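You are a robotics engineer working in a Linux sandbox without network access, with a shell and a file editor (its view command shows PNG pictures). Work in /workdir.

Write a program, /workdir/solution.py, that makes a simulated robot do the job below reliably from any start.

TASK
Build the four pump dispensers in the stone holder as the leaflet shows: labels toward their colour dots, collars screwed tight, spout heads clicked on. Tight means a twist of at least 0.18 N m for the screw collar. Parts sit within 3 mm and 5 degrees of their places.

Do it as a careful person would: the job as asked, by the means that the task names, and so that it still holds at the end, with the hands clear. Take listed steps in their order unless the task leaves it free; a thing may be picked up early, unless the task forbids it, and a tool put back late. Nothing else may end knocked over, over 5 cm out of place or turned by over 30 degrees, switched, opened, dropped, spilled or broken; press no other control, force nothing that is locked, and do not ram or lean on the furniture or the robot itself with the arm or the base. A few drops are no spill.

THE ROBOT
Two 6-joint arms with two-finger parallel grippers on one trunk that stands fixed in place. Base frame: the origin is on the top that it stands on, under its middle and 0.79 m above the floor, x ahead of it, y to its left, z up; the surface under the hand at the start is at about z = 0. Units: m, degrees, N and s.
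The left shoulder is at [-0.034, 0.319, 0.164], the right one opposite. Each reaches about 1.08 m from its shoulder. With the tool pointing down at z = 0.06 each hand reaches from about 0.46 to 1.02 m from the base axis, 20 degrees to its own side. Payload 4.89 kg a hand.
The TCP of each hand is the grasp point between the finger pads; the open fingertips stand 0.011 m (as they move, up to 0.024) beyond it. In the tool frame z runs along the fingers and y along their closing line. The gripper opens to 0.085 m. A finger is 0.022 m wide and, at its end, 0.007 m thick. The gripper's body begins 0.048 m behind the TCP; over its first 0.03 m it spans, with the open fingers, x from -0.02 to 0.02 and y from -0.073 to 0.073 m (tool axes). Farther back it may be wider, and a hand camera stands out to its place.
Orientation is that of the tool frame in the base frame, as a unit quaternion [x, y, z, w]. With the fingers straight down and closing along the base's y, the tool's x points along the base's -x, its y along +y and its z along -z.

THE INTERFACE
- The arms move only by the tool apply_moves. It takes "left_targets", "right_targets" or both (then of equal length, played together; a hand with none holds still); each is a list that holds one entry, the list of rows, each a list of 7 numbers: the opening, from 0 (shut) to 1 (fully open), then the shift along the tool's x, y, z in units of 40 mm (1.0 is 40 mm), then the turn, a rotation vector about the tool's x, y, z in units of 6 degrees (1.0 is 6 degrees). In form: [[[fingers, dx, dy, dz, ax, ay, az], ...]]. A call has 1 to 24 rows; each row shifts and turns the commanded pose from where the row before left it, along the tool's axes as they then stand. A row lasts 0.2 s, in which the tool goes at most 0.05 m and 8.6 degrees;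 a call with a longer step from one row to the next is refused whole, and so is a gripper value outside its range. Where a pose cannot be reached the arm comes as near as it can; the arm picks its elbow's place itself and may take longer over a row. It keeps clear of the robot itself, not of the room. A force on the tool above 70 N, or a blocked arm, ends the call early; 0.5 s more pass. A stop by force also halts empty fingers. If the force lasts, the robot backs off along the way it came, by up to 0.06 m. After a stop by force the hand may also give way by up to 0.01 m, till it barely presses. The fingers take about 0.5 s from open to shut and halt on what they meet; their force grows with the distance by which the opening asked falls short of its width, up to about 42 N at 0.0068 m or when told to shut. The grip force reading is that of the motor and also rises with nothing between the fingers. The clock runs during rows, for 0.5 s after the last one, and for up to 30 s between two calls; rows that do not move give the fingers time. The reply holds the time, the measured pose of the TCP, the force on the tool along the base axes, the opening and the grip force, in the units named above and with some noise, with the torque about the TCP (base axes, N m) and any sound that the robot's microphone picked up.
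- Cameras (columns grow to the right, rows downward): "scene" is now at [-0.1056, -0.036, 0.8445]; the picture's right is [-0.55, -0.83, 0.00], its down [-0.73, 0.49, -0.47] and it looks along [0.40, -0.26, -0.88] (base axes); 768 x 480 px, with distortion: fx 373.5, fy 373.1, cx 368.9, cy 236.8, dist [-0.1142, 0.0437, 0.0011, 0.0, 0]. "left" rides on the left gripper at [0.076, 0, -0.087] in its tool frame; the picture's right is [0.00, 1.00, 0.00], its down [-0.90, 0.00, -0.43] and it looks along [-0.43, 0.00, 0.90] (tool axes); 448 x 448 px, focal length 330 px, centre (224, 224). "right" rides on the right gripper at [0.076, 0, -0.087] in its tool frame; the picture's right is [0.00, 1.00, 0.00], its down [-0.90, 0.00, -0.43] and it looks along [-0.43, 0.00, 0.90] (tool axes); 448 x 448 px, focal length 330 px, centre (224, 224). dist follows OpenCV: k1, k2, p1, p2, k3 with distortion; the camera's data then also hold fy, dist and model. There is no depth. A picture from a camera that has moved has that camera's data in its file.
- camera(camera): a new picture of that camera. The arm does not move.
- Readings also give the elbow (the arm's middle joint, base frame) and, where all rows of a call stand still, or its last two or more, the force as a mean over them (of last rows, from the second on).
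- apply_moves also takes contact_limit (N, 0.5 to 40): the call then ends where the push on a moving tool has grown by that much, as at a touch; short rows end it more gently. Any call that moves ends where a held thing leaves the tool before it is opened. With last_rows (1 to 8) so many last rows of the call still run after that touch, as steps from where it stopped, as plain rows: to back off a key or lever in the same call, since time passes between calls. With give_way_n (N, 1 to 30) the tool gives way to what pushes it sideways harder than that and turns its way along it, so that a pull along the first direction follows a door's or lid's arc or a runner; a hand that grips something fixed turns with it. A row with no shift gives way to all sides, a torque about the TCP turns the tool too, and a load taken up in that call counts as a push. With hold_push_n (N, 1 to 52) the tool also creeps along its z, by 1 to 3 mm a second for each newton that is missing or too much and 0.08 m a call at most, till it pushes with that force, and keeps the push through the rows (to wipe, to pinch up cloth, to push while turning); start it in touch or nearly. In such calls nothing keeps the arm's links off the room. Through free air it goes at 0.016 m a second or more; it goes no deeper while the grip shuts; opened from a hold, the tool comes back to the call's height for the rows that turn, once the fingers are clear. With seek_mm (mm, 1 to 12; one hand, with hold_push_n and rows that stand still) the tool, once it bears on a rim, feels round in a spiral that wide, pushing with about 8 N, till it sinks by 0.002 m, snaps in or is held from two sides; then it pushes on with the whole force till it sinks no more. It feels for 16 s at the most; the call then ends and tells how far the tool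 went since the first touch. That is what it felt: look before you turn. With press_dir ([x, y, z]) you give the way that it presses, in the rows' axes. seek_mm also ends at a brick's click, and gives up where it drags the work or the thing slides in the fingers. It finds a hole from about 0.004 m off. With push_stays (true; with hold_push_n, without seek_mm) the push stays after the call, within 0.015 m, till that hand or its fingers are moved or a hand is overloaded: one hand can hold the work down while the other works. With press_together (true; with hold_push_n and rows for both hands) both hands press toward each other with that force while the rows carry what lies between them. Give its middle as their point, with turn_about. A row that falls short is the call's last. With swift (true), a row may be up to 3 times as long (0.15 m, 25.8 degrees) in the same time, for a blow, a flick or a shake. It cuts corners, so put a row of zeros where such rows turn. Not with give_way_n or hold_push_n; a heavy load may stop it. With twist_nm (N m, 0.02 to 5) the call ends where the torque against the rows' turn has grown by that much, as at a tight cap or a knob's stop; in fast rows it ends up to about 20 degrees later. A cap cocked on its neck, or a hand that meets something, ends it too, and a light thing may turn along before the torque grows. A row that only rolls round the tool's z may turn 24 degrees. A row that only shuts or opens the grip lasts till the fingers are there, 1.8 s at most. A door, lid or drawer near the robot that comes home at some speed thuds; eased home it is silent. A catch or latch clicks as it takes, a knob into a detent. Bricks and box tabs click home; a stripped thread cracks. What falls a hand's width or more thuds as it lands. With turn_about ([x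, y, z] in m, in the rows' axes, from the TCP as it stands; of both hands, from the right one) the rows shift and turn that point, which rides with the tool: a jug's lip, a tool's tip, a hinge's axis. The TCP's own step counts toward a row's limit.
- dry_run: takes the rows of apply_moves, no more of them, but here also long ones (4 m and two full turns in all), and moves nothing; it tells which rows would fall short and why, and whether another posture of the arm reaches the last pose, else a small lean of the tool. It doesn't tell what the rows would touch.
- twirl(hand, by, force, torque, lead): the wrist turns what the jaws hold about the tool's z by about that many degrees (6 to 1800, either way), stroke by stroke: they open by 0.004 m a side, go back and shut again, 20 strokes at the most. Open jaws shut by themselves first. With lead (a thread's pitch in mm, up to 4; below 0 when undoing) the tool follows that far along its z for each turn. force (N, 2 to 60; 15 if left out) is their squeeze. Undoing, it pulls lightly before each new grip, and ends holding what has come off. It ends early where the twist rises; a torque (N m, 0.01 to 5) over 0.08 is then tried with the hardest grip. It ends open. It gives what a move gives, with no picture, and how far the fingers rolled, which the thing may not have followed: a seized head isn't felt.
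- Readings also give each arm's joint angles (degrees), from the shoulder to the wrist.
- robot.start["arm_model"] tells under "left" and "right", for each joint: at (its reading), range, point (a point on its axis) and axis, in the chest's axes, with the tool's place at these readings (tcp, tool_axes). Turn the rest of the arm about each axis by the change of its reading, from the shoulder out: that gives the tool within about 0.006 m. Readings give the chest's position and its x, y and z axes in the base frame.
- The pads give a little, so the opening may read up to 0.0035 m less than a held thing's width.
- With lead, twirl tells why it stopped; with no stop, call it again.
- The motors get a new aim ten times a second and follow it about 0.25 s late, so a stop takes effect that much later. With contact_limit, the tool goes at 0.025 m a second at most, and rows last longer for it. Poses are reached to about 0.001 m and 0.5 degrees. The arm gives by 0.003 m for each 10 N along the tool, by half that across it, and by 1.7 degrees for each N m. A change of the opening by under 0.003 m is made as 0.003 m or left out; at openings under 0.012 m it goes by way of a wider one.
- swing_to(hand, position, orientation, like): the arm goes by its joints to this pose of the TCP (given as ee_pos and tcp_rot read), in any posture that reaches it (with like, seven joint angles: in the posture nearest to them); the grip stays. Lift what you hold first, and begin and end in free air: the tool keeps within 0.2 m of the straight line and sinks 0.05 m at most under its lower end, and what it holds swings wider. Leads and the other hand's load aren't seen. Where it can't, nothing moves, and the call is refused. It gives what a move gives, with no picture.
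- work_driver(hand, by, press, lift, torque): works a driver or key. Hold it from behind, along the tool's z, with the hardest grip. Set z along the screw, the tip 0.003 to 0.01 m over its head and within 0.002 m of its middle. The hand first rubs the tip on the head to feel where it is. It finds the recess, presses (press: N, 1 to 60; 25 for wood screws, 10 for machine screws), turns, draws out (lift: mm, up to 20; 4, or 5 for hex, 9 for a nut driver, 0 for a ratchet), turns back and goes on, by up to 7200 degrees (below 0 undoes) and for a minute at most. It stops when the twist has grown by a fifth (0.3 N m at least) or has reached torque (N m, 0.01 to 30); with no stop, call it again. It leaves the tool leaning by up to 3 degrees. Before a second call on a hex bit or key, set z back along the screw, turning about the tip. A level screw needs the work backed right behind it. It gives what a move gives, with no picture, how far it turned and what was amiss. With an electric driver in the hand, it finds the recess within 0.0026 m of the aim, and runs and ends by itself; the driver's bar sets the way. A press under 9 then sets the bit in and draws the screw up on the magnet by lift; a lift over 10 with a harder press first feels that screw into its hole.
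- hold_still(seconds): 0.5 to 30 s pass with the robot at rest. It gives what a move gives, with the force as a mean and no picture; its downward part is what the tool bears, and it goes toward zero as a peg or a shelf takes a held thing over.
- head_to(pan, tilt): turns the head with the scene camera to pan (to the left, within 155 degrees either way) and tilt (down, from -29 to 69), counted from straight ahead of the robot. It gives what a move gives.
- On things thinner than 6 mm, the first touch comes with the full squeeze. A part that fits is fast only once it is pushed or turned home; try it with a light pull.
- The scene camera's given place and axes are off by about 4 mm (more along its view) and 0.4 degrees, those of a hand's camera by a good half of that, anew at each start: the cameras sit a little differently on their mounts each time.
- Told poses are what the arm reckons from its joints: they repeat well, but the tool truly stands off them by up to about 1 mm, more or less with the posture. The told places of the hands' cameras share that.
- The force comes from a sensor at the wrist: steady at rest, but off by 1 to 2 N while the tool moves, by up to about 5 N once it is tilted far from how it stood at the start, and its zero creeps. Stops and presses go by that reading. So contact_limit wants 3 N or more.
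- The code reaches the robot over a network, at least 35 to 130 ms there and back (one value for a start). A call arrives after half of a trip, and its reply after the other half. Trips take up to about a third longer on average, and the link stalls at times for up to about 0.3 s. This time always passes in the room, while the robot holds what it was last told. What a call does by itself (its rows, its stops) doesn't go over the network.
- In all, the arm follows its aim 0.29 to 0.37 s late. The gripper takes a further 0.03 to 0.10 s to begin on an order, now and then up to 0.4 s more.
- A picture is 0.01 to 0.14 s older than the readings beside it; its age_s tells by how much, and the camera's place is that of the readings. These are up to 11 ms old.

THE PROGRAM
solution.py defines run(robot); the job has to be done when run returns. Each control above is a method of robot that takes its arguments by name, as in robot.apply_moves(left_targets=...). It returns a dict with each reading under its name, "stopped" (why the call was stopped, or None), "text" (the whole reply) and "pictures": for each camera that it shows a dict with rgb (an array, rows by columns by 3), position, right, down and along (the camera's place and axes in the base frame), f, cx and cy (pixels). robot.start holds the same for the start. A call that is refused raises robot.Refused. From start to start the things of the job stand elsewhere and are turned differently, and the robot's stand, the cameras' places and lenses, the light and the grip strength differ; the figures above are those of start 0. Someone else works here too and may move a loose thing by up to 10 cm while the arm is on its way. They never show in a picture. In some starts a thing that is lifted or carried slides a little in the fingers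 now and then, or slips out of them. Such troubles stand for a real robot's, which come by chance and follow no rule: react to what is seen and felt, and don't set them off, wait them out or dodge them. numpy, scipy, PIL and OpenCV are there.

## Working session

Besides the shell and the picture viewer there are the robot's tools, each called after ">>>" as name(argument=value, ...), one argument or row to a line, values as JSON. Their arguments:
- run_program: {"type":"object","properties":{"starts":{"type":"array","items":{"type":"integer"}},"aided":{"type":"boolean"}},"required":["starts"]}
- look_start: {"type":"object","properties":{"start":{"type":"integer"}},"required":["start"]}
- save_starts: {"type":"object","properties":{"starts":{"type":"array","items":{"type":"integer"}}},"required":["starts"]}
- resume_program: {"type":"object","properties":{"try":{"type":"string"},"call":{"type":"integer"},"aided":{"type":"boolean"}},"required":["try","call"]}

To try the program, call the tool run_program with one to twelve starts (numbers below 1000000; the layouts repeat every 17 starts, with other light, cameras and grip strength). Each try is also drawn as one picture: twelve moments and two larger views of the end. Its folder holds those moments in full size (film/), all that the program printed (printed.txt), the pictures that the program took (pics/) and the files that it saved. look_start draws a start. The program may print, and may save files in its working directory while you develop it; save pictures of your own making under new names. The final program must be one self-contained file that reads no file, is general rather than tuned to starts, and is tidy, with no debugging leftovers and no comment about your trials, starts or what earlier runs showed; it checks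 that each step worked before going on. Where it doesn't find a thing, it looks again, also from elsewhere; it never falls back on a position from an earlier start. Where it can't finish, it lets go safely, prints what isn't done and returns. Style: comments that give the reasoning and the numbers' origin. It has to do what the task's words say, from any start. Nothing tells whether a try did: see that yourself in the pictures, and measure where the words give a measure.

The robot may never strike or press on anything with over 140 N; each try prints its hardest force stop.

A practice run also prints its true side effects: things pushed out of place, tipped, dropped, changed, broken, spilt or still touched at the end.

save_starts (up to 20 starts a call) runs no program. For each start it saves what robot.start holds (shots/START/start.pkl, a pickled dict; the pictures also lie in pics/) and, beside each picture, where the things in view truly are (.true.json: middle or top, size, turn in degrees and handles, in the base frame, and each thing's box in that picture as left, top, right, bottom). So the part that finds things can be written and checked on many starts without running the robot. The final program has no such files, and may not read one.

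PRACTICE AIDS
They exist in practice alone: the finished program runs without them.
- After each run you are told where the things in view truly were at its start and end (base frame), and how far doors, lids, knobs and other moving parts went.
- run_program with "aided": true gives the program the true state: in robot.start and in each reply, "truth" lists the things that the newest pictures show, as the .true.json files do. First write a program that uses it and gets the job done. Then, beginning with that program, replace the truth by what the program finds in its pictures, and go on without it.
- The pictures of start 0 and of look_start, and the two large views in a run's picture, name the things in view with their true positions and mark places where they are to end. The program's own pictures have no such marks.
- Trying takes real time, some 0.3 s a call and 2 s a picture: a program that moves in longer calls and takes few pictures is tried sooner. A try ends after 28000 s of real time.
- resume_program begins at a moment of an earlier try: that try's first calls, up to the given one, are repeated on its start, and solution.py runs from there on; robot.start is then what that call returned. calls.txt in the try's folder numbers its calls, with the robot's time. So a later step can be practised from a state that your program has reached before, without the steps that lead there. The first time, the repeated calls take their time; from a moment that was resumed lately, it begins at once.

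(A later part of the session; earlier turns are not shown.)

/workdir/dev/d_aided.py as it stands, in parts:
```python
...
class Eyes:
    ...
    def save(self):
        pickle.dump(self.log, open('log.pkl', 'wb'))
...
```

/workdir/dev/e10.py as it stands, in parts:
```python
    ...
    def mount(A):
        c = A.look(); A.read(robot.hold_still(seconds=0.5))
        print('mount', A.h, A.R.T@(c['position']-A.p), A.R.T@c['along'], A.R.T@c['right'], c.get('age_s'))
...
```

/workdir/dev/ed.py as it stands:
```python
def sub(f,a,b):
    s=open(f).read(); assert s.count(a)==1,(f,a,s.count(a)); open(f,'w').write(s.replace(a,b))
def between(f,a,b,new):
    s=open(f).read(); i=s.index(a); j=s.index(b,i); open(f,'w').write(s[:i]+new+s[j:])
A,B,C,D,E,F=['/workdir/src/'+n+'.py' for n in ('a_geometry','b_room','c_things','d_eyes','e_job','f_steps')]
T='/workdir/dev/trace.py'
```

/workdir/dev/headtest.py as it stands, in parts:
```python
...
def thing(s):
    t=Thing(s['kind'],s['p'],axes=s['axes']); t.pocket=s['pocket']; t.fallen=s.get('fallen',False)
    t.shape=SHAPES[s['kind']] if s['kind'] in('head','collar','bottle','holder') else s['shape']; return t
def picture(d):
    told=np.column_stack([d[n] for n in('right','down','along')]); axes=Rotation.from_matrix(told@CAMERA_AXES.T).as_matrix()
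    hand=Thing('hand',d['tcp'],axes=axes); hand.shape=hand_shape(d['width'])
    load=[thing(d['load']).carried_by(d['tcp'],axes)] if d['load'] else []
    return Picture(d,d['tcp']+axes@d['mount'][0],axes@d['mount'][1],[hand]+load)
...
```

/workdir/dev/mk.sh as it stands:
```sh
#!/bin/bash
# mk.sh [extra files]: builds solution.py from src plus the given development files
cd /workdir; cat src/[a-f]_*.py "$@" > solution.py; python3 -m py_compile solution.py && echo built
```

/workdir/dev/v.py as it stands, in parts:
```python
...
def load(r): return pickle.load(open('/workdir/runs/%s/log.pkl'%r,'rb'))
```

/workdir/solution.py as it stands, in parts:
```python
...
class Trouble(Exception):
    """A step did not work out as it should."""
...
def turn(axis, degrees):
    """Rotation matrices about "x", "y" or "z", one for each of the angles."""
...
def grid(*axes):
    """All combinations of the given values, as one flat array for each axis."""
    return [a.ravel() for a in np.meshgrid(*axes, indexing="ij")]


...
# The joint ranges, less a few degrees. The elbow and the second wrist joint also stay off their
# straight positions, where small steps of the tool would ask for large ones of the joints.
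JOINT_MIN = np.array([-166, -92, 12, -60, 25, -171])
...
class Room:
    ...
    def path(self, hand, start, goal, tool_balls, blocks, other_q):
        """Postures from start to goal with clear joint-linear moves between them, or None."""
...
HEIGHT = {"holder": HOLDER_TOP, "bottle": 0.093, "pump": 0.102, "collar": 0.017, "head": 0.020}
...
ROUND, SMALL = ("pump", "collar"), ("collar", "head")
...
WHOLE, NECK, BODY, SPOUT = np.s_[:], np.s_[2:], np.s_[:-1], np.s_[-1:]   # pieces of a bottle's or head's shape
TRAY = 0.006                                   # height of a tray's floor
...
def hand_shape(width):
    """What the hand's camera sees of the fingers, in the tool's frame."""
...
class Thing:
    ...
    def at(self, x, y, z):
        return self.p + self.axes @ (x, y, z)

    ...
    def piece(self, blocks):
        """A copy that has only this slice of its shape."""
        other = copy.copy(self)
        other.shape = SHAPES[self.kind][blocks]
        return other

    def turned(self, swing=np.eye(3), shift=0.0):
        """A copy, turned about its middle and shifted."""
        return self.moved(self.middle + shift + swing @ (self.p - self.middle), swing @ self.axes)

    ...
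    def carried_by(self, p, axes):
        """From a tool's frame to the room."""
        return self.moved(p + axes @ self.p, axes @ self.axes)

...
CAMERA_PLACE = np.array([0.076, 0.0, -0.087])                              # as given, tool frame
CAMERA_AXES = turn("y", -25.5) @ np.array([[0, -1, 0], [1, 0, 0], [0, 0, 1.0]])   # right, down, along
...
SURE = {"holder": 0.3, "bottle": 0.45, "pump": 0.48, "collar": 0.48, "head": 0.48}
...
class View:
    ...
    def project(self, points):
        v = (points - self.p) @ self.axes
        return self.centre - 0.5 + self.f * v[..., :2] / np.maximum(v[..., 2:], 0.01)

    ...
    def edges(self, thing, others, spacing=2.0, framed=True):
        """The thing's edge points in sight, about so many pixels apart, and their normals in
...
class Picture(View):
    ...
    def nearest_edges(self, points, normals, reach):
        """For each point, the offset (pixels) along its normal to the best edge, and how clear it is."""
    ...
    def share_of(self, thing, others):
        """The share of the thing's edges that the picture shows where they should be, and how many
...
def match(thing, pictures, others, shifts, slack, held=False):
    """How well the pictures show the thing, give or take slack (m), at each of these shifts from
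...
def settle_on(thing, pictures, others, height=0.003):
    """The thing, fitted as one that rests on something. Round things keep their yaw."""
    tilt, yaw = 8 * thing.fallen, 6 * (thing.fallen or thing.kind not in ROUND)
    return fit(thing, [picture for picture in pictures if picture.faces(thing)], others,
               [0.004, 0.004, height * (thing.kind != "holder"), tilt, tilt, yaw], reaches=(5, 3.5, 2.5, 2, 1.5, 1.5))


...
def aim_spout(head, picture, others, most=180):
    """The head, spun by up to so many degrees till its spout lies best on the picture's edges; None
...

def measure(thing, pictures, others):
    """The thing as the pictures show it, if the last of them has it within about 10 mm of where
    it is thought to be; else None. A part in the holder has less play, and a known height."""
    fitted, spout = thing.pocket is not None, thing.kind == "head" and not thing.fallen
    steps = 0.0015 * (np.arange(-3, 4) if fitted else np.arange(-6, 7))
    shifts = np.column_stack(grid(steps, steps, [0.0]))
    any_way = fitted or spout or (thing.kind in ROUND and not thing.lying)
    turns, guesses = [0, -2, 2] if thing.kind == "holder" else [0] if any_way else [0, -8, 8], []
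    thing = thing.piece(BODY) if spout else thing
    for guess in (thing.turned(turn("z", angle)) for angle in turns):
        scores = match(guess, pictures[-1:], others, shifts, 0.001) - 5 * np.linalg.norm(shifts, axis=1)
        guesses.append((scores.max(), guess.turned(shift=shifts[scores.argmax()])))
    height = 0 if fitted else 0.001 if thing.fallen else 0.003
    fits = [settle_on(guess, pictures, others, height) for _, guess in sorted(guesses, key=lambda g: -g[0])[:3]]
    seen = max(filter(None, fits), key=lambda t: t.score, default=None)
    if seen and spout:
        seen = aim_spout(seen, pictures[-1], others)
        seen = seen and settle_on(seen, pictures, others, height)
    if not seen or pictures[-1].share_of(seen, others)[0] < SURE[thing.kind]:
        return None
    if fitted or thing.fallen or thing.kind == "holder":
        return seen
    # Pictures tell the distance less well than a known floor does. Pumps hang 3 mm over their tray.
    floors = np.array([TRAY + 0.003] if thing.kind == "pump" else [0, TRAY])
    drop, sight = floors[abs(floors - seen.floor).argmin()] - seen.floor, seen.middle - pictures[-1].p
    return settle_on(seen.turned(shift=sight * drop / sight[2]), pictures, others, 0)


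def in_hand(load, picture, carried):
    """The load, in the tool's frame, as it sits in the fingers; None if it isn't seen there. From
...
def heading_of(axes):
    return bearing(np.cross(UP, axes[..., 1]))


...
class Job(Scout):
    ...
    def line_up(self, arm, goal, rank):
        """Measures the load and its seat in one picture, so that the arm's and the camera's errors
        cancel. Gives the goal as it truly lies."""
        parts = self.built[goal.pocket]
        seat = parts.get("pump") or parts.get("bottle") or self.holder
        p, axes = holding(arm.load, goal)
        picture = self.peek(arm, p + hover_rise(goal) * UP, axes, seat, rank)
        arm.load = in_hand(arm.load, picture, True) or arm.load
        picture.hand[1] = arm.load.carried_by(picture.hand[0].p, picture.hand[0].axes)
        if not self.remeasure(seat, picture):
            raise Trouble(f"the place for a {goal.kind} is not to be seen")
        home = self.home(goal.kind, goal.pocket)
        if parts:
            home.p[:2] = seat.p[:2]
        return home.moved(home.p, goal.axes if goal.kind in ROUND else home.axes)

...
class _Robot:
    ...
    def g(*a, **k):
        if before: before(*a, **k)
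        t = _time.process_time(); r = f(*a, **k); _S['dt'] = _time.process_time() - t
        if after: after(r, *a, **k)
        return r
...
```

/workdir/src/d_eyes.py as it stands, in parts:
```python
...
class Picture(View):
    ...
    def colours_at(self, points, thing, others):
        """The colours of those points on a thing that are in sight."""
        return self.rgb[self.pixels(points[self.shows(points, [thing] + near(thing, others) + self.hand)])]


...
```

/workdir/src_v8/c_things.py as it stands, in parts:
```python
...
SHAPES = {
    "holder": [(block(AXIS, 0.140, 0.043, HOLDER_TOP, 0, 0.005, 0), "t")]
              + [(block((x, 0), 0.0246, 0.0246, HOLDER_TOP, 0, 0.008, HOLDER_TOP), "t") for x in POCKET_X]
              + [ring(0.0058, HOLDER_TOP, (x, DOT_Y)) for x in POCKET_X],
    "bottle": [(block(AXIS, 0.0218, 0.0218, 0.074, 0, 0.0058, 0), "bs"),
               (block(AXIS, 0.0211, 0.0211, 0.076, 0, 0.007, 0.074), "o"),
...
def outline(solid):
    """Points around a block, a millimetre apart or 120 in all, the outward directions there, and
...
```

```bash
cd /workdir; dev/mk.sh; cat > dev/replay.py <<'EOF'
import sys,json,pickle,numpy as np
sys.path.insert(0,'/workdir')
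from solution import *
from PIL import Image
np.set_printoptions(precision=1,suppress=True,linewidth=200)
def load_pic(run,name,mount,width,load=None):
    d=json.load(open(f'/workdir/runs/{run}/pics/{name}.json')); d['rgb']=np.array(Image.open(f'/workdir/runs/{run}/pics/{name}.png').convert('RGB'))
    told=np.column_stack([d[n] for n in('right','down','along')]); axes=Rotation.from_matrix(told@CAMERA_AXES.T).as_matrix()
    p=np.array(d['position'])-axes@CAMERA_PLACE
    hand=Thing('hand',p,axes=axes); hand.shape=hand_shape(width)
    return Picture(d,p+axes@mount[0],axes@mount[1],[hand]+([load.carried_by(p,axes)] if load else []))
def desc(t): return 'None' if t is None else '%s %s y%.1f tilt %.1f sc %.2f'%(t.kind,t.p*1e3,t.yaw,np.degrees(np.arccos(min(t.axes[2,2],1))),t.score)
def overlay(pic,things,crop=(124,150,348,374),z=4):
    im=Image.fromarray((255*(pic.rgb/255)**0.6).astype(np.uint8)).crop(crop); im=im.resize((im.width*z,im.height*z),Image.BICUBIC); a=np.array(im)
    for t,col in zip(things,[(255,0,0),(0,255,0),(0,255,255)]):
        if t is None: continue
        for u,v in (pic.project(pic.edges(t,pic.hand[:1])[0])+0.5-crop[:2])*z: cv2.circle(a,(int(u),int(v)),1,col,-1)
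    return a
EOF
cat > /tmp/t.py <<'EOF'
import sys; sys.path.insert(0,'/workdir/dev')
from replay import *
L=pickle.load(open('/workdir/runs/040_start114/log.pkl','rb')); mount=L[85]['mount']
R='039_start114'
P=[load_pic(R,'438_left',mount,0.085),load_pic(R,'441_left',mount,0.036)]
t=Thing('head',[0.1641,0.2151,-0.0013],64)
a=measure(t,P[:1],[]); print(desc(a)); b=measure(a or t,P,[]); print(desc(b))
P2=[load_pic(R,'451_left',mount,0.085),load_pic(R,'454_left',mount,0.036)]
c=measure(t,P2[:1],[]); print(desc(c)); d=measure(c or t,P2,[]); print(desc(d))
for p in P+P2: print(p.hand[0].p*1e3, heading_of(p.hand[0].axes), p.hand[0].axes[:,2])
for i in (85,86,87): print(L[i]['tcp']*1e3)
Image.fromarray(np.hstack([overlay(P[1],[a,b]),overlay(P2[1],[c,d])])).save('/workdir/tmp/s.png')
EOF
OMP_NUM_THREADS=1 python3 /tmp/t.py
```

```text
built
head [164.9 215.3   0. ] y63.9 tilt 0.0 sc 0.73
head [162.1 216.2   6. ] y64.8 tilt 0.0 sc 0.57
head [164.8 215.1   0. ] y64.4 tilt 0.0 sc 0.74
head [162.6 216.    6. ] y65.0 tilt 0.0 sc 0.67
[166.6 212.3 156.8] 154.15198992897362 [-0.2  0.1 -1. ]
[169.1 213.8  64.2] 154.10949908417203 [-0.2  0.1 -1. ]
[169.4 212.1 157.1] 154.14864490311135 [-0.2  0.1 -1. ]
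[169.  213.3  64.6] 155.11033365307392 [-0.2  0.1 -1. ]
[166.8 212.6 156.7]
[170.1 213.   64. ]
[169.4 212.6  28.7]
```

View /workdir/tmp/s.png

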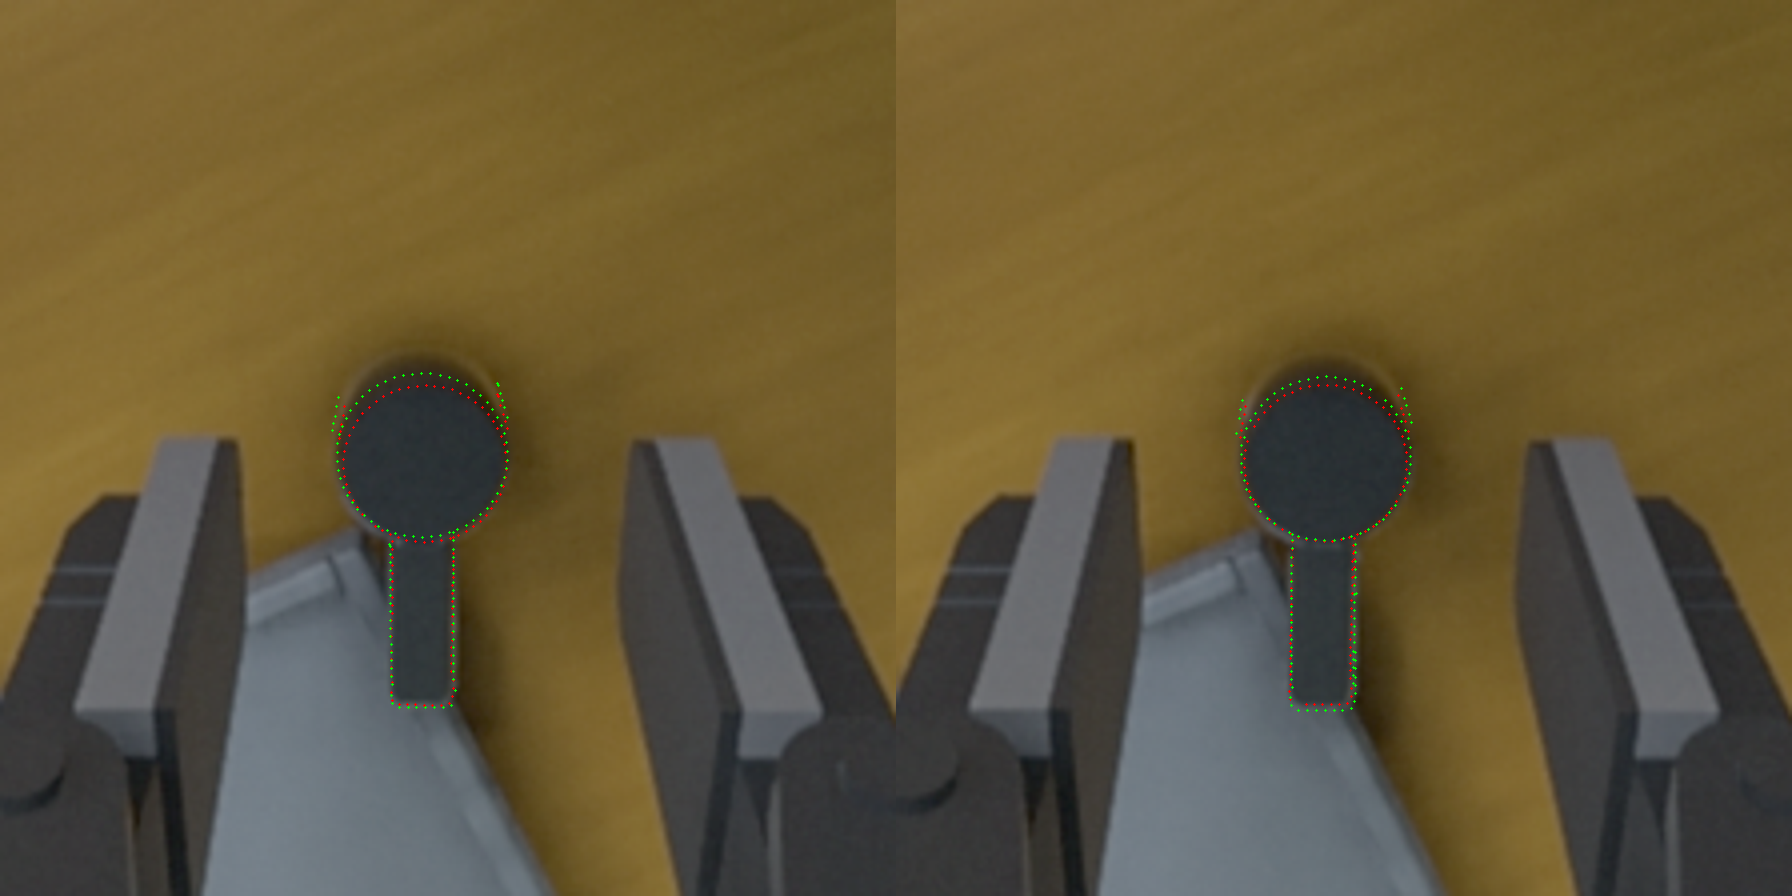

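```bash
cd /workdir; export OMP_NUM_THREADS=1 OPENBLAS_NUM_THREADS=1; ls runs/*/log.pkl | wc -l; cat > dev/pickset.py <<'EOF'
import pickle,glob,numpy as np
N={'square bottle':'bottle','screw collar':'collar','spout head':'head'}
H={'bottle':0.093,'collar':0.017,'head':0.02}
out=[]
for f in sorted(glob.glob('/workdir/runs/*/log.pkl')):
    try: L=pickle.load(open(f,'rb'))
    except Exception as e: continue
    for n,(a,b) in enumerate(zip(L,L[1:])):
        if a.get('tag')!='pick' or b.get('tag')!='pick' or 'mount' not in a or b['width']>0.07 or a['width']<0.08: continue
        tip=b['tcp']+0.018*b['axes'][:,2]
        c=[(np.linalg.norm((t['p']-tip)[:2]),i) for i,t in enumerate(a['things']) if t['pocket'] is None and t['kind'] in H]
        if not c or min(c)[0]>0.012: continue
        t=a['things'][min(c)[1]]
        if t.get('fallen') or t['axes'][2,2]<0.9999: continue
        cc=t['p']+t['axes']@[0,-0.01*(t['kind']=='head'),H[t['kind']]/2]
        T=[x for x in a['truth']+b['truth'] if N.get(x['name'])==t['kind'] and np.linalg.norm(np.array(x['centre'])-cc)<0.012 and x['tilt']<2]
        if not T: continue
        for d in (a,b): d['rgb']=np.asarray(d['rgb'],np.uint8)
        out.append(dict(run=f.split('/')[-2],n=n,index=min(c)[1],things=a['things'],true=T[-1],kind=t['kind'],pics=[{k:v for k,v in d.items() if k not in('things','truth')} for d in (a,b)]))
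    del L
import collections; print(collections.Counter((d['kind'],round(d['true']['centre'][2],3)) for d in out))
pickle.dump(out,open('/workdir/tmp/picks.pkl','wb'))
EOF
python3 dev/pickset.py; ls -la tmp/picks.pkl
```

```text
42
Counter({('bottle', 0.053): 103, ('head', 0.016): 69, ('collar', 0.015): 68, ('head', 0.01): 56, ('collar', 0.009): 43, ('bottle', 0.047): 9})
-rw-r--r-- 1 agent agent 421021010 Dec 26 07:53 tmp/picks.pkl
```

```bash
cd /workdir; export OMP_NUM_THREADS=1 OPENBLAS_NUM_THREADS=1; cat > dev/floortest.py <<'EOF'
import sys,pickle,numpy as np,inspect
sys.path.insert(0,'/workdir/dev'); sys.path.insert(0,'/workdir')
import solution
from headtest import *
src=inspect.getsource(measure); src=src[:src.index('    if fitted or thing.fallen or')]+'    return seen\n'
exec(src.replace('def measure','def free_measure'),solution.__dict__)
D=pickle.load(open('/workdir/tmp/picks.pkl','rb'))[int(sys.argv[1])::2]
out=[]
for d in D:
    things=[thing(s) for s in d['things']]; t=things.pop(d['index']); P=[picture(p) for p in d['pics']]
    tz=0.006*(d['true']['centre'][2]-HEIGHT[t.kind]/2>0.003)
    for m in (1,2):
        s=solution.free_measure(t,P[:m],things)
        if s is None: out.append((d['run'],d['n'],t.kind,m,tz,None)); continue
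        sight=s.middle-P[m-1].p; F=[settle_on(s.turned(shift=sight*(f-s.floor)/sight[2]),P[:m],things,0) for f in (0,0.006)]
        res=[]
        for f in F:
            r=[]
            for p in P[:m]:
                pts,nr=p.edges(f,things+p.hand)
                r.append(p.nearest_edges(pts,nr,2.5) if len(pts) else (np.zeros(0),np.zeros(0)))
            res.append((f.score,f.count,r,np.linalg.norm((f.at(0,-0.01*(t.kind=='head'),0)-d['true']['centre'])[:2])))
        out.append((d['run'],d['n'],t.kind,m,tz,s.floor,res))
        t=F[int(s.floor>0.003)]
pickle.dump(out,open(f'/workdir/tmp/floor{sys.argv[1]}.pkl','wb'))
EOF
time (python3 dev/floortest.py 0 & python3 dev/floortest.py 1; wait)
cat > dev/floorstat.py <<'EOF'
import pickle,numpy as np
np.set_printoptions(precision=2,suppress=True,linewidth=200)
O=sum((pickle.load(open(f'/workdir/tmp/floor{k}.pkl','rb')) for k in (0,1)),[])
for kind in ('bottle','collar','head'):
  for m in (1,2):
    R=[o for o in O if o[2]==kind and o[3]==m]; none=sum(o[5] is None for o in R); R=[o for o in R if o[5] is not None]
    sg=np.array([1 if o[4] else -1 for o in R])
    free=np.array([o[5]-0.003 for o in R])*1e3*sg
    sc=np.array([o[6][1][0]-o[6][0][0] for o in R])*sg
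    soft=lambda r,s: np.mean(np.concatenate([c*np.exp(-0.5*(f/s)**2) for f,c in r]))
    so=np.array([soft(o[6][1][2],0.6)-soft(o[6][0][2],0.6) for o in R])*sg
    P=[0,1,5,50]
    print(kind,m,len(R),'none',none,'| free',(free<0).sum(),np.percentile(free,P),'| score',(sc<0).sum(),np.percentile(sc,P),'| soft',(so<0).sum(),np.percentile(so,P), 'bias',[np.mean((free*sg)[sg==s]) .round(2) for s in (-1,1)])
    if m==2:
        for o,a,b,c in zip(R,free,sc,so):
            if min(a-1,b,c)<0: print('     ',o[0],o[1],o[4],'%.1f %.2f %.2f'%(a,b,c))
EOF
python3 dev/floorstat.py
```

```text
bottle 1 112 none 0 | free 2 [-0.85 -0.71  0.76  2.32] | score 10 [-0.1  -0.06 -0.02  0.13] | soft 4 [-0.03 -0.02  0.03  0.14] bias [np.float64(-3.64), np.float64(2.22)]
bottle 2 112 none 0 | free 1 [-0.2   0.4   1.36  2.53] | score 1 [-0.02  0.02  0.05  0.21] | soft 0 [0.02 0.03 0.07 0.19] bias [np.float64(-3.46), np.float64(2.39)]
      029_start15 71 0.006 0.4 -0.02 0.03
      037_start105 17 0.006 -0.2 0.03 0.07
      040_start106 31 0.006 0.9 0.03 0.07
      040_start114 12 0.006 0.8 0.07 0.08
collar 1 111 none 0 | free 6 [-1.38 -0.95 -0.01  3.09] | score 15 [-0.05 -0.04 -0.03  0.06] | soft 20 [-0.09 -0.04 -0.03  0.06] bias [np.float64(-1.19), np.float64(4.07)]
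collar 2 110 none 1 | free 0 [0.37 0.45 1.09 3.17] | score 2 [-0.    0.    0.07  0.23] | soft 1 [-0.01  0.03  0.05  0.24] bias [np.float64(-1.99), np.float64(3.95)]
      025_start2 101 0.006 0.4 0.08 0.05
      025_start8 61 0.006 0.4 0.12 0.04
      021_start13 84 0.006 4.2 -0.00 0.09
      025_start2 96 0.006 4.0 -0.00 0.05
      025_start8 57 0.0 0.8 0.13 0.13
      034_start3 106 0.0 0.8 0.19 0.12
      037_start106 71 0.006 6.6 0.06 -0.01
head 1 125 none 0 | free 2 [-3.92 -0.03  0.89  2.93] | score 29 [-0.15 -0.11 -0.05  0.04] | soft 14 [-0.11 -0.1  -0.04  0.06] bias [np.float64(-3.47), np.float64(2.39)]
head 2 124 none 1 | free 4 [-7.26 -5.93  1.06  2.54] | score 2 [-0.04 -0.02  0.08  0.22] | soft 2 [-0.02 -0.02  0.04  0.15] bias [np.float64(-3.18), np.float64(2.13)]
      025_start6 94 0.0 -6.8 -0.02 -0.02
      032_start15 7 0.0 -3.1 0.08 0.02
      021_start13 116 0.006 0.4 0.00 0.03
      025_start6 82 0.0 -7.3 -0.04 -0.02
      026_start10 59 0.0 0.8 0.11 0.00
      029_start15 63 0.0 -0.9 0.12 0.07
real	4m50.386s
user	9m20.045s
sys	0m10.607s
```

```bash
cd /workdir; export OMP_NUM_THREADS=1 OPENBLAS_NUM_THREADS=1; cat > dev/floortest2.py <<'EOF'
import sys,pickle,numpy as np,inspect
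sys.path.insert(0,'/workdir/dev'); sys.path.insert(0,'/workdir')
import solution
from headtest import *
src=inspect.getsource(measure); src=src[:src.index('    if fitted or thing.fallen or')]+'    return seen\n'
src=src.replace('height = 0 if fitted else 0.001 if thing.fallen else 0.003','height = 0').replace('< SURE[thing.kind]','< 0')
exec(src.replace('def measure','def locate'),solution.__dict__)
D=pickle.load(open('/workdir/tmp/picks.pkl','rb'))[int(sys.argv[1])::2]
out=[]
for d in D:
    things=[thing(s) for s in d['things']]; t=things.pop(d['index']); P=[picture(p) for p in d['pics']]
    tz=0.006*(d['true']['centre'][2]-HEIGHT[t.kind]/2>0.003)
    for m in (1,2):
        sight=t.middle-P[m-1].p; F=[solution.locate(t.turned(shift=sight*(f-t.floor)/sight[2]),P[:m],things) for f in (0,0.006)]
        if None in F: print('none',d['run'],d['n'],t.kind,m,tz,[f is None for f in F]); continue
        res=[]
        for f in F:
            r=[]
            for p in P[:m]:
                pts,nr=p.edges(f,things+p.hand)
                r.append(p.nearest_edges(pts,nr,2.5) if len(pts) else (np.zeros(0),np.zeros(0)))
            res.append((f.score,f.count,r,np.linalg.norm((f.at(0,-0.01*(t.kind=='head'),0)-d['true']['centre'])[:2]),P[m-1].share_of(f,things)[0]))
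        t=max(F,key=lambda f:f.score)
        free=settle_on(t,P[:m],things)
        out.append((d['run'],d['n'],t.kind,m,tz,free.floor,res))
pickle.dump(out,open(f'/workdir/tmp/floor{sys.argv[1]}.pkl','wb'))
EOF
mkdir -p tmp/fl1; cp tmp/floor?.pkl tmp/fl1/; time (python3 dev/floortest2.py 0 & python3 dev/floortest2.py 1; wait); python3 dev/floorstat.py
```

```text
none 024_start7 92 head 2 0.006 [True, False]
none 024_start5 85 head 2 0.0 [True, True]
bottle 1 112 none 0 | free 7 [-2.16 -1.81 -0.73  2.23] | score 12 [-0.1  -0.07 -0.03  0.13] | soft 4 [-0.02 -0.02  0.03  0.14] bias [np.float64(-3.64), np.float64(1.99)]
bottle 2 112 none 0 | free 1 [-0.27  0.47  1.37  2.54] | score 1 [-0.01  0.01  0.04  0.2 ] | soft 0 [0.02 0.03 0.08 0.19] bias [np.float64(-3.45), np.float64(2.39)]
      025_start4 33 0.006 0.7 0.01 0.02
      029_start15 71 0.006 -0.3 -0.01 0.02
      037_start105 17 0.006 0.4 0.02 0.08
      040_start106 31 0.006 1.0 0.03 0.08
collar 1 111 none 0 | free 13 [-3.71 -2.31 -1.25  3.05] | score 14 [-0.06 -0.06 -0.04  0.06] | soft 24 [-0.09 -0.04 -0.03  0.05] bias [np.float64(-0.93), np.float64(3.76)]
collar 2 111 none 0 | free 1 [-1.24  0.38  1.1   2.93] | score 3 [-0.2  -0.    0.06  0.24] | soft 2 [-0.15 -0.01  0.05  0.24] bias [np.float64(-2.02), np.float64(3.76)]
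      025_start2 101 0.006 0.4 0.07 0.04
      025_start8 61 0.006 0.4 0.13 0.03
      021_start13 84 0.006 3.3 -0.00 0.09
      025_start2 96 0.006 3.2 -0.00 0.05
      025_start8 57 0.0 1.0 0.13 0.13
      032_start15 45 0.006 -1.2 -0.20 -0.15
      034_start3 106 0.0 0.8 0.19 0.12
      037_start106 71 0.006 6.6 0.06 -0.01
head 1 125 none 0 | free 26 [-4.94 -3.97 -2.28  2.9 ] | score 26 [-0.33 -0.23 -0.06  0.05] | soft 13 [-0.17 -0.15 -0.04  0.07] bias [np.float64(-2.67), np.float64(1.68)]
head 2 123 none 0 | free 2 [-6.13 -4.7   1.34  2.69] | score 3 [-0.05 -0.02  0.08  0.22] | soft 3 [-0.03 -0.02  0.05  0.15] bias [np.float64(-3.41), np.float64(2.22)]
      025_start6 94 0.0 -6.1 -0.02 -0.02
      021_start13 116 0.006 0.2 -0.00 0.02
      025_start6 82 0.0 -6.1 -0.05 -0.03
      026_start10 59 0.0 1.3 0.10 -0.00
real	5m46.199s
user	11m8.314s
sys	0m14.321s
```

```bash
cd /workdir; export OMP_NUM_THREADS=1 OPENBLAS_NUM_THREADS=1; cat > /tmp/t.py <<'EOF'
import sys,pickle,numpy as np,inspect
sys.path.insert(0,'/workdir/dev'); sys.path.insert(0,'/workdir')
from headtest import *
from replay import overlay,desc,Image
want=[('025_start6',94),('025_start6',82),('032_start15',45),('024_start5',85),('021_start13',116),('026_start10',59),('021_start13',84),('037_start106',71)]
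D={(d['run'],d['n']):d for d in pickle.load(open('/workdir/tmp/picks.pkl','rb')) if (d['run'],d['n']) in want}
ims=[]
for w in want:
    d=D[w]; things=[thing(s) for s in d['things']]; t=things.pop(d['index']); P=[picture(p) for p in d['pics']]
    T=d['true']; tr=Thing(t.kind,(0,0,0),T['yaw']); tr.p=np.array(T['centre'])-tr.axes@[0,-0.01*(t.kind=='head'),HEIGHT[t.kind]/2]; tr.p[2]=0.006*(tr.p[2]>0.003)
    s=settle_on(tr,P,things,0); f=settle_on(tr,P,things)
    print(w,'prior',desc(t),'| true',desc(tr),'| settled',desc(s),'| free',desc(f), d['pics'][0]['mount'][0]*1e3)
    u,v=P[1].project(tr.middle).astype(int); ims.append(overlay(P[1],[s],(u-56,v-40,u+56,v+72),4))
Image.fromarray(np.vstack([np.hstack(ims[:4]),np.hstack(ims[4:])])).save('/workdir/tmp/s.png')
pickle.dump(list(D.values()),open('/workdir/tmp/hardpicks.pkl','wb'))
EOF
python3 /tmp/t.py
```

```text
('025_start6', 94) prior head [ 193.7 -144.8    6.2] y-85.7 tilt 0.2 sc 0.00 | true head [ 192.  -145.3    0. ] y-86.0 tilt 0.0 sc 0.00 | settled head [ 192.1 -144.2    0. ] y-84.1 tilt 0.0 sc 0.78 | free head [ 193.8 -144.8    5.8] y-85.8 tilt 0.0 sc 0.81 [ 76.5  -2.  -86.8]
('025_start6', 82) prior head [ 191.7 -145.2    0.7] y-86.2 tilt 0.0 sc 0.00 | true head [ 192.  -145.3    0. ] y-86.0 tilt 0.0 sc 0.00 | settled head [ 192.1 -144.1    0. ] y-85.0 tilt 0.0 sc 0.80 | free head [ 193.1 -144.4    3.4] y-85.6 tilt 0.0 sc 0.77 [ 76.5  -2.  -86.8]
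('032_start15', 45) prior collar [ 205.9 -436.     8.2] y0.0 tilt 0.0 sc 0.00 | true collar [ 206. -435.    6.] y-90.0 tilt 0.0 sc 0.00 | settled collar [ 205.7 -436.     6. ] y-90.0 tilt 0.0 sc 0.32 | free collar [ 205.8 -436.     4.7] y-90.0 tilt 0.0 sc 0.30 [ 72.1  -1.2 -85.4]
('024_start5', 85) prior head [279.8 213.    0.5] y118.1 tilt 0.0 sc 0.00 | true head [280.2 213.3   0. ] y118.0 tilt 0.0 sc 0.00 | settled head [279.6 213.1   0. ] y117.3 tilt 0.0 sc 0.39 | free head [279.9 213.   -0.4] y117.8 tilt 0.0 sc 0.37 [ 76.7   1.7 -87.7]
('021_start13', 116) prior head [258.4  30.4   5.7] y8.0 tilt 0.0 sc 0.00 | true head [257.6  29.9   6. ] y8.0 tilt 0.0 sc 0.00 | settled head [258.   29.9   6. ] y7.5 tilt 0.0 sc 0.76 | free head [257.7  31.2   3.6] y7.6 tilt 0.0 sc 0.81 [ 74.2   0.5 -84.8]
('026_start10', 59) prior head [173.5 211.3   0.4] y80.3 tilt 0.0 sc 0.00 | true head [173.2 210.9   0. ] y79.0 tilt 0.0 sc 0.00 | settled head [173.  211.2   0. ] y79.5 tilt 0.0 sc 0.71 | free head [172.5 211.2   1.7] y79.4 tilt 0.0 sc 0.70 [ 73.9   1.1 -83.5]
('021_start13', 84) prior collar [ 272.6 -384.7    5.9] y0.0 tilt 0.0 sc 0.00 | true collar [ 272. -385.    6.] y-90.0 tilt 0.0 sc 0.00 | settled collar [ 272.2 -385.2    6. ] y-90.0 tilt 0.0 sc 0.71 | free collar [ 272.  -385.5    7.5] y-90.0 tilt 0.0 sc 0.72 [ 75.3   2.2 -84.2]
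('037_start106', 71) prior collar [ 281.8 -533.1    3.8] y0.0 tilt 0.0 sc 0.00 | true collar [ 282. -531.    6.] y154.0 tilt 0.0 sc 0.00 | settled collar [ 281.9 -530.7    6. ] y154.0 tilt 0.0 sc 0.65 | free collar [ 281.8 -530.1    9.6] y154.0 tilt 0.0 sc 0.77 [ 74.9  -0.6 -86.2]
```

View /workdir/tmp/s.png

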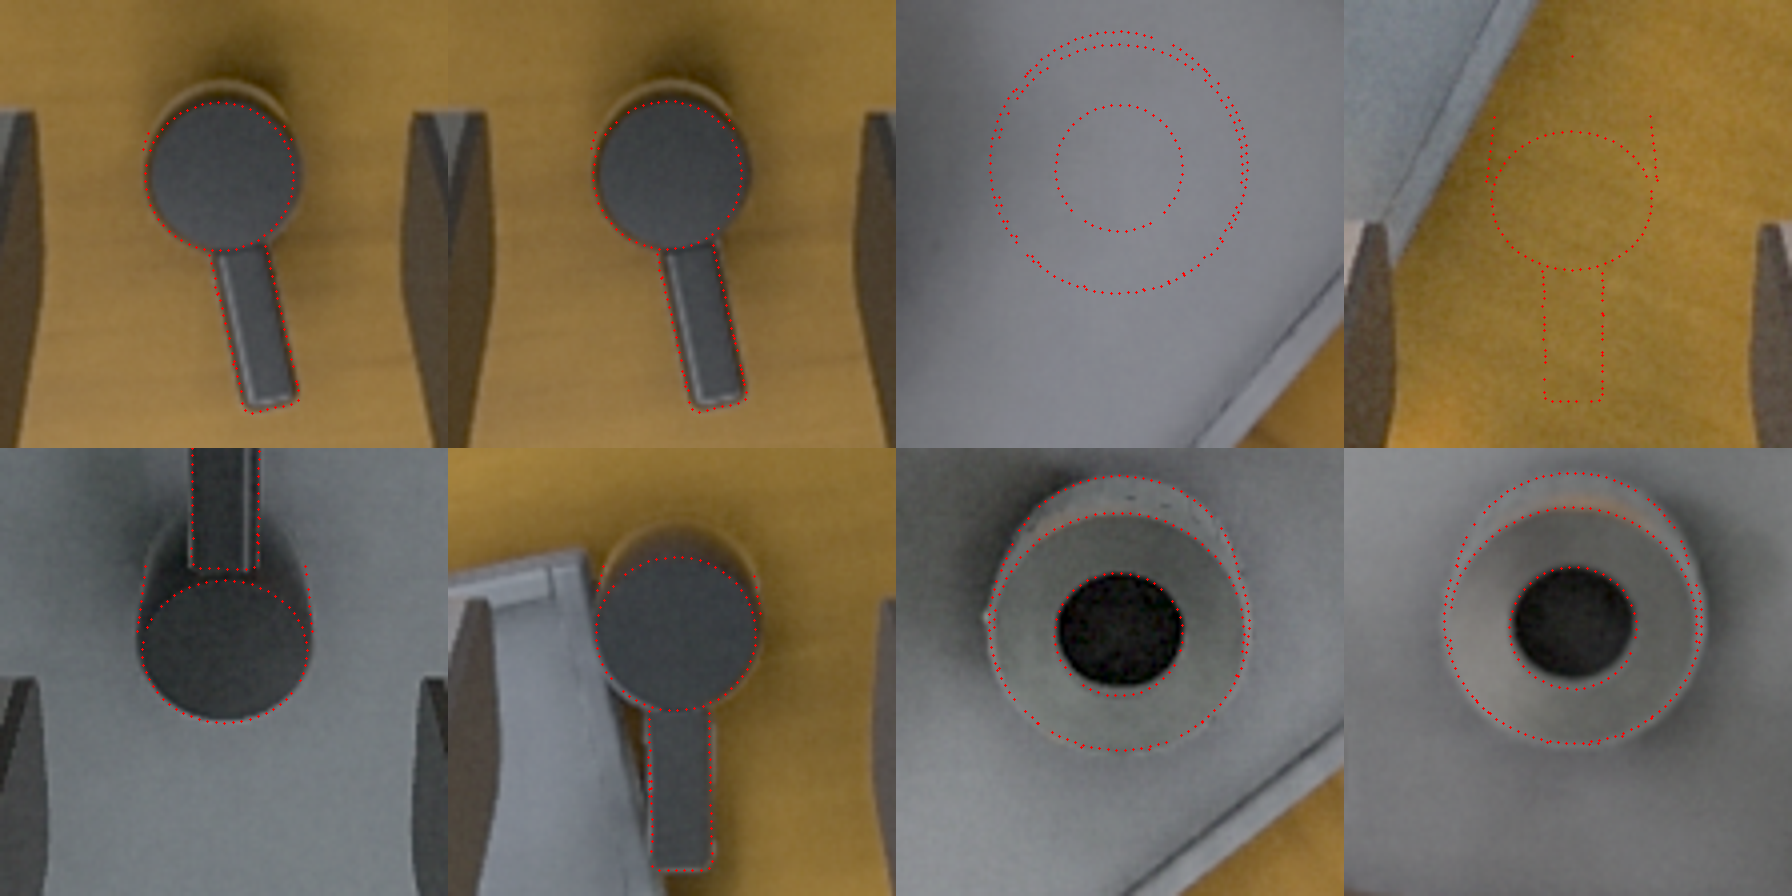

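```bash
cd /workdir; export OMP_NUM_THREADS=1 OPENBLAS_NUM_THREADS=1; cat > /tmp/t.py <<'EOF'
import sys,pickle,numpy as np,inspect
sys.path.insert(0,'/workdir/dev'); sys.path.insert(0,'/workdir')
from headtest import *
np.set_printoptions(precision=2)
R={}
for d in pickle.load(open('/workdir/tmp/picks.pkl','rb')):
    things=[thing(s) for s in d['things']]; t=things.pop(d['index']); P=[picture(p) for p in d['pics']]
    T=d['true']; tr=Thing(t.kind,(0,0,0),T['yaw']); tr.p=np.array(T['centre'])-tr.axes@[0,-0.01*(t.kind=='head'),HEIGHT[t.kind]/2]; tr.p[2]=0.006*(tr.p[2]>0.003)
    around,outward,_=outline(SHAPES[t.kind][0][0])
    for m in (0,1):
        c=P[m].colours_at(tr.p+(around+0.005*outward)@tr.axes.T,tr,things)
        ratio=c.min(1)/(c.max(1)+1) if len(c) else np.array([np.nan])
        R.setdefault((t.kind,m,tr.p[2]),[]).append((np.mean(ratio>0.65),np.median(ratio),len(c)))
for k in sorted(R):
    a=np.array(R[k]); print(k,len(a),'share',np.percentile(a[:,0],[0,2,50,98,100]),'ratio',np.nanpercentile(a[:,1],[0,2,50,98,100]),'n',np.percentile(a[:,2],[0,2,50]))
EOF
python3 /tmp/t.py
```

```text
('bottle', 0, np.float64(0.0)) 9 share [0.   0.   0.05 0.25 0.25] ratio [0.1  0.11 0.18 0.22 0.22] n [43.   44.92 56.  ]
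('bottle', 0, np.float64(0.006)) 103 share [0.91 0.93 1.   1.   1.  ] ratio [0.74 0.75 0.89 0.96 0.96] n [36. 44. 56.]
('bottle', 1, np.float64(0.0)) 9 share [0.   0.   0.02 0.24 0.24] ratio [0.1  0.11 0.17 0.22 0.23] n [40.  42.4 56. ]
('bottle', 1, np.float64(0.006)) 103 share [0.89 0.93 1.   1.   1.  ] ratio [0.75 0.75 0.89 0.95 0.96] n [35. 44. 56.]
('collar', 0, np.float64(0.0)) 43 share [0.   0.   0.1  0.37 0.42] ratio [0.11 0.12 0.17 0.22 0.22] n [82.   82.84 86.  ]
('collar', 0, np.float64(0.006)) 68 share [0.88 0.9  1.   1.   1.  ] ratio [0.73 0.76 0.89 0.95 0.95] n [83. 83. 95.]
('collar', 1, np.float64(0.0)) 43 share [0.   0.   0.11 0.39 0.39] ratio [0.11 0.11 0.16 0.25 0.26] n [70. 70. 74.]
('collar', 1, np.float64(0.006)) 68 share [0.89 0.9  1.   1.   1.  ] ratio [0.71 0.76 0.88 0.95 0.95] n [70. 70. 83.]
('head', 0, np.float64(0.0)) 56 share [0.   0.   0.02 0.26 0.28] ratio [0.12 0.12 0.19 0.25 0.25] n [48. 48. 50.]
('head', 0, np.float64(0.006)) 69 share [0.91 0.97 1.   1.   1.  ] ratio [0.75 0.76 0.87 0.94 0.95] n [47. 47. 49.]
('head', 1, np.float64(0.0)) 56 share [0.   0.   0.02 0.3  0.3 ] ratio [0.11 0.12 0.19 0.28 0.29] n [41. 41. 43.]
('head', 1, np.float64(0.006)) 69 share [0.98 1.   1.   1.   1.  ] ratio [0.75 0.75 0.87 0.94 0.94] n [41. 41. 43.]
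```

```bash
cd /workdir; export OMP_NUM_THREADS=1 OPENBLAS_NUM_THREADS=1; cp solution.py /tmp/old/v9.py; python3 - <<'EOF'
import sys; sys.path.insert(0,'/workdir/dev')
from ed import *
between(D,'def measure(','def in_hand(','''def floor_under(thing, picture, others):
    """How high a standing part's foot is. The ground around it tells that better than its size in a
    picture does: a tray is grey, while the wooden bench has under a third as much blue as red."""
    if thing.kind == "pump":   # they hang 3 mm over their tray
        return TRAY + 0.003
    around, outward, _ = outline(SHAPES[thing.kind][0][0])
    ground = picture.colours_at(thing.p + (around + 0.005 * outward) @ thing.axes.T, thing, others)
    grey = ground.min(1) > 0.6 * ground.max(1)
    return TRAY if grey.sum() > 0.66 * len(grey) else 0.0   # beside a tray, up to half of it is grey too


def measure(thing, pictures, others):
    """The thing as the pictures show it, if the last of them has it within about 10 mm of where
    it is thought to be; else None. A part in the holder has less play, and a known height."""
    fitted, spout, last = thing.pocket is not None, thing.kind == "head" and not thing.fallen, pictures[-1]
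    steps = 0.0015 * (np.arange(-3, 4) if fitted else np.arange(-6, 7))
    shifts = np.column_stack(grid(steps, steps, [0.0]))
    any_way = fitted or spout or (thing.kind in ROUND and not thing.lying)
    turns, guesses = [0, -2, 2] if thing.kind == "holder" else [0] if any_way else [0, -8, 8], []
    thing = thing.piece(BODY) if spout else thing
    for guess in (thing.turned(turn("z", angle)) for angle in turns):
        scores = match(guess, [last], others, shifts, 0.001) - 5 * np.linalg.norm(shifts, axis=1)
        guesses.append((scores.max(), guess.turned(shift=shifts[scores.argmax()])))
    height = 0 if fitted else 0.001 if thing.fallen else 0.003
    fits = [settle_on(guess, pictures, others, height) for _, guess in sorted(guesses, key=lambda g: -g[0])[:3]]
    seen = max(filter(None, fits), key=lambda t: t.score, default=None)
    if seen and not (fitted or thing.fallen or thing.kind == "holder"):   # along the line of sight onto its floor
        drop, sight = floor_under(seen, last, others) - seen.floor, seen.middle - last.p
        seen = settle_on(seen.turned(shift=sight * drop / sight[2]), pictures, others, 0)
    if seen and spout:
        seen = aim_spout(seen, last, others)
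        seen = seen and settle_on(seen, pictures, others, 0)
    return seen if seen and last.share_of(seen, others)[0] >= SURE[thing.kind] else None


''')
EOF
dev/mk.sh; cp solution.py /tmp/old/v10.py
sed -i "s/N={'square bottle':'bottle',/N={'dip tube pump':'pump','square bottle':'bottle',/; s/H={'bottle':0.093,/H={'pump':0.102,'bottle':0.093,/" dev/pickset.py; python3 dev/pickset.py
cat > dev/picktest.py <<'EOF'
import sys,pickle,numpy as np,importlib
sys.path.insert(0,'/tmp/old'); S=importlib.import_module(sys.argv[1]); sys.modules['solution']=S
sys.path.insert(0,'/workdir/dev')
from headtest import *
np.set_printoptions(precision=2)
R={}
for d in pickle.load(open('/workdir/tmp/picks.pkl','rb')):
    things=[thing(s) for s in d['things']]; t=things.pop(d['index']); P=[picture(p) for p in d['pics']]
    s=measure(t,P[:1],things); s=measure(s or t,P,things)
    if s is None: print('none',d['run'],d['n'],t.kind); continue
    e=(s.at(0,-0.01*(t.kind=='head'),HEIGHT[t.kind]/2)-d['true']['centre'])*1e3
    if abs(e[2])>2 or np.linalg.norm(e[:2])>2: print('off',d['run'],d['n'],t.kind,e)
    R.setdefault(t.kind,[]).append((np.linalg.norm(e[:2]),P[1].share_of(s,things)[0]))
for k,a in R.items(): a=np.array(a); print(k,len(a),'xy',np.percentile(a[:,0],[50,90,99]),'share',np.percentile(a[:,1],[0,2,10,50]))
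EOF
(python3 dev/picktest.py v9 > tmp/h1.txt & python3 dev/picktest.py v10 > tmp/h2.txt; wait); cat tmp/h1.txt; echo; cat tmp/h2.txt
```

```text
built
Counter({('bottle', 0.053): 103, ('pump', 0.06): 93, ('head', 0.016): 69, ('collar', 0.015): 68, ('head', 0.01): 56, ('collar', 0.009): 43, ('bottle', 0.047): 9})
Still running in the background as job /tmp/bash_jobs.1000/870c030a4185 (pid 12151).
```

```bash
cd /workdir; cat tmp/h1.txt; echo; cat tmp/h2.txt
```

```text
none 024_start5 85 head
off 025_start6 82 head [1.64 0.71 6.  ]
off 025_start6 94 head [1.93 0.45 6.03]
off 029_start15 63 head [-1.51 -1.69  6.  ]
off 032_start15 7 head [-0.58 -2.35  6.  ]
none 032_start15 45 collar
off 037_start105 17 bottle [-0.62 -2.81 -6.5 ]
bottle 112 xy [0.53 1.03 1.42] share [0.38 0.52 0.59 0.74]
pump 93 xy [0.46 0.89 1.1 ] share [0.68 0.72 0.74 0.79]
collar 110 xy [0.45 0.9  1.33] share [0.63 0.66 0.73 0.81]
head 124 xy [0.58 1.01 2.2 ] share [0.54 0.62 0.69 0.78]

none 024_start5 85 head
none 032_start15 45 collar
bottle 112 xy [0.53 0.98 1.28] share [0.48 0.52 0.59 0.74]
pump 93 xy [0.46 0.89 1.1 ] share [0.68 0.72 0.74 0.79]
collar 110 xy [0.45 0.9  1.33] share [0.63 0.66 0.73 0.81]
head 124 xy [0.56 0.99 1.4 ] share [0.62 0.63 0.69 0.78]
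```

```bash
cd /workdir; cat > /tmp/t.py <<'EOF'
import sys; sys.path.insert(0,'/workdir/dev')
from replay import *
L=pickle.load(open('/workdir/runs/040_start114/log.pkl','rb')); mount=L[85]['mount']; l=L[89]['load']
R='039_start114'; ims=[]
for n in (466,472,476,483):
    load=Thing('head',l['p'],axes=l['axes']); p=load_pic(R,f'{n}_left',mount,0.020,load); r=in_hand(load,p,True); t=p.hand[0]
    w=r and r.carried_by(t.p,t.axes); print(n,desc(w)); ims.append(overlay(p,[w],(168,230,280,380),4))
Image.fromarray(np.hstack(ims)).save('/workdir/tmp/s.png')
EOF
OMP_NUM_THREADS=1 python3 /tmp/t.py; cat runs/0[23]*/printed.txt runs/040*/printed.txt | grep -c "in_hand"; grep "in_hand.*NONE" runs/0[23]*/printed.txt runs/040*/printed.txt | cut -c1-120
```

```text
466 head [ 169.  -193.6  139.8] y-3.3 tilt 0.4 sc 0.58
472 None
476 None
483 None
1033
runs/025_start2/printed.txt:    in_hand pic69 NONE ERR [-1.3  1.  -1.5] 180 truetilt 79
runs/026_start10/printed.txt:    in_hand pic27 NONE (no truth)
runs/026_start10/printed.txt:    in_hand pic77 NONE (no truth)
runs/034_start3/printed.txt:    in_hand pic133 NONE ERR [-6.4  2.5 -0.6] 1 truetilt 90
runs/037_start105/printed.txt:    in_hand pic19 NONE ERR [-0.5 -2.9 -6.3] 1
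runs/038_start8/printed.txt:    in_hand pic31 NONE ERR [-4.7  2.9 -1.1] -6 truetilt 91
```

```bash
cd /workdir; python3 - <<'EOF'
import sys; sys.path.insert(0,'/workdir/dev')
from ed import *
sub(F,'''        arm.load = in_hand(arm.load, picture, True) or arm.load
        picture.hand[1]''','''        seen = in_hand(arm.load, picture, True)
        if rank and not seen:   # a failed push may have tipped it between the pads
            raise Trouble(f"a {goal.kind} no longer sits right in the fingers")
        arm.load = seen or arm.load
        picture.hand[1]''')
EOF
dev/mk.sh; awk 'length>120' solution.py; md5sum solution.py
```

```text
built
8447090e51fd7d662019d7a7c9480782  solution.py
```

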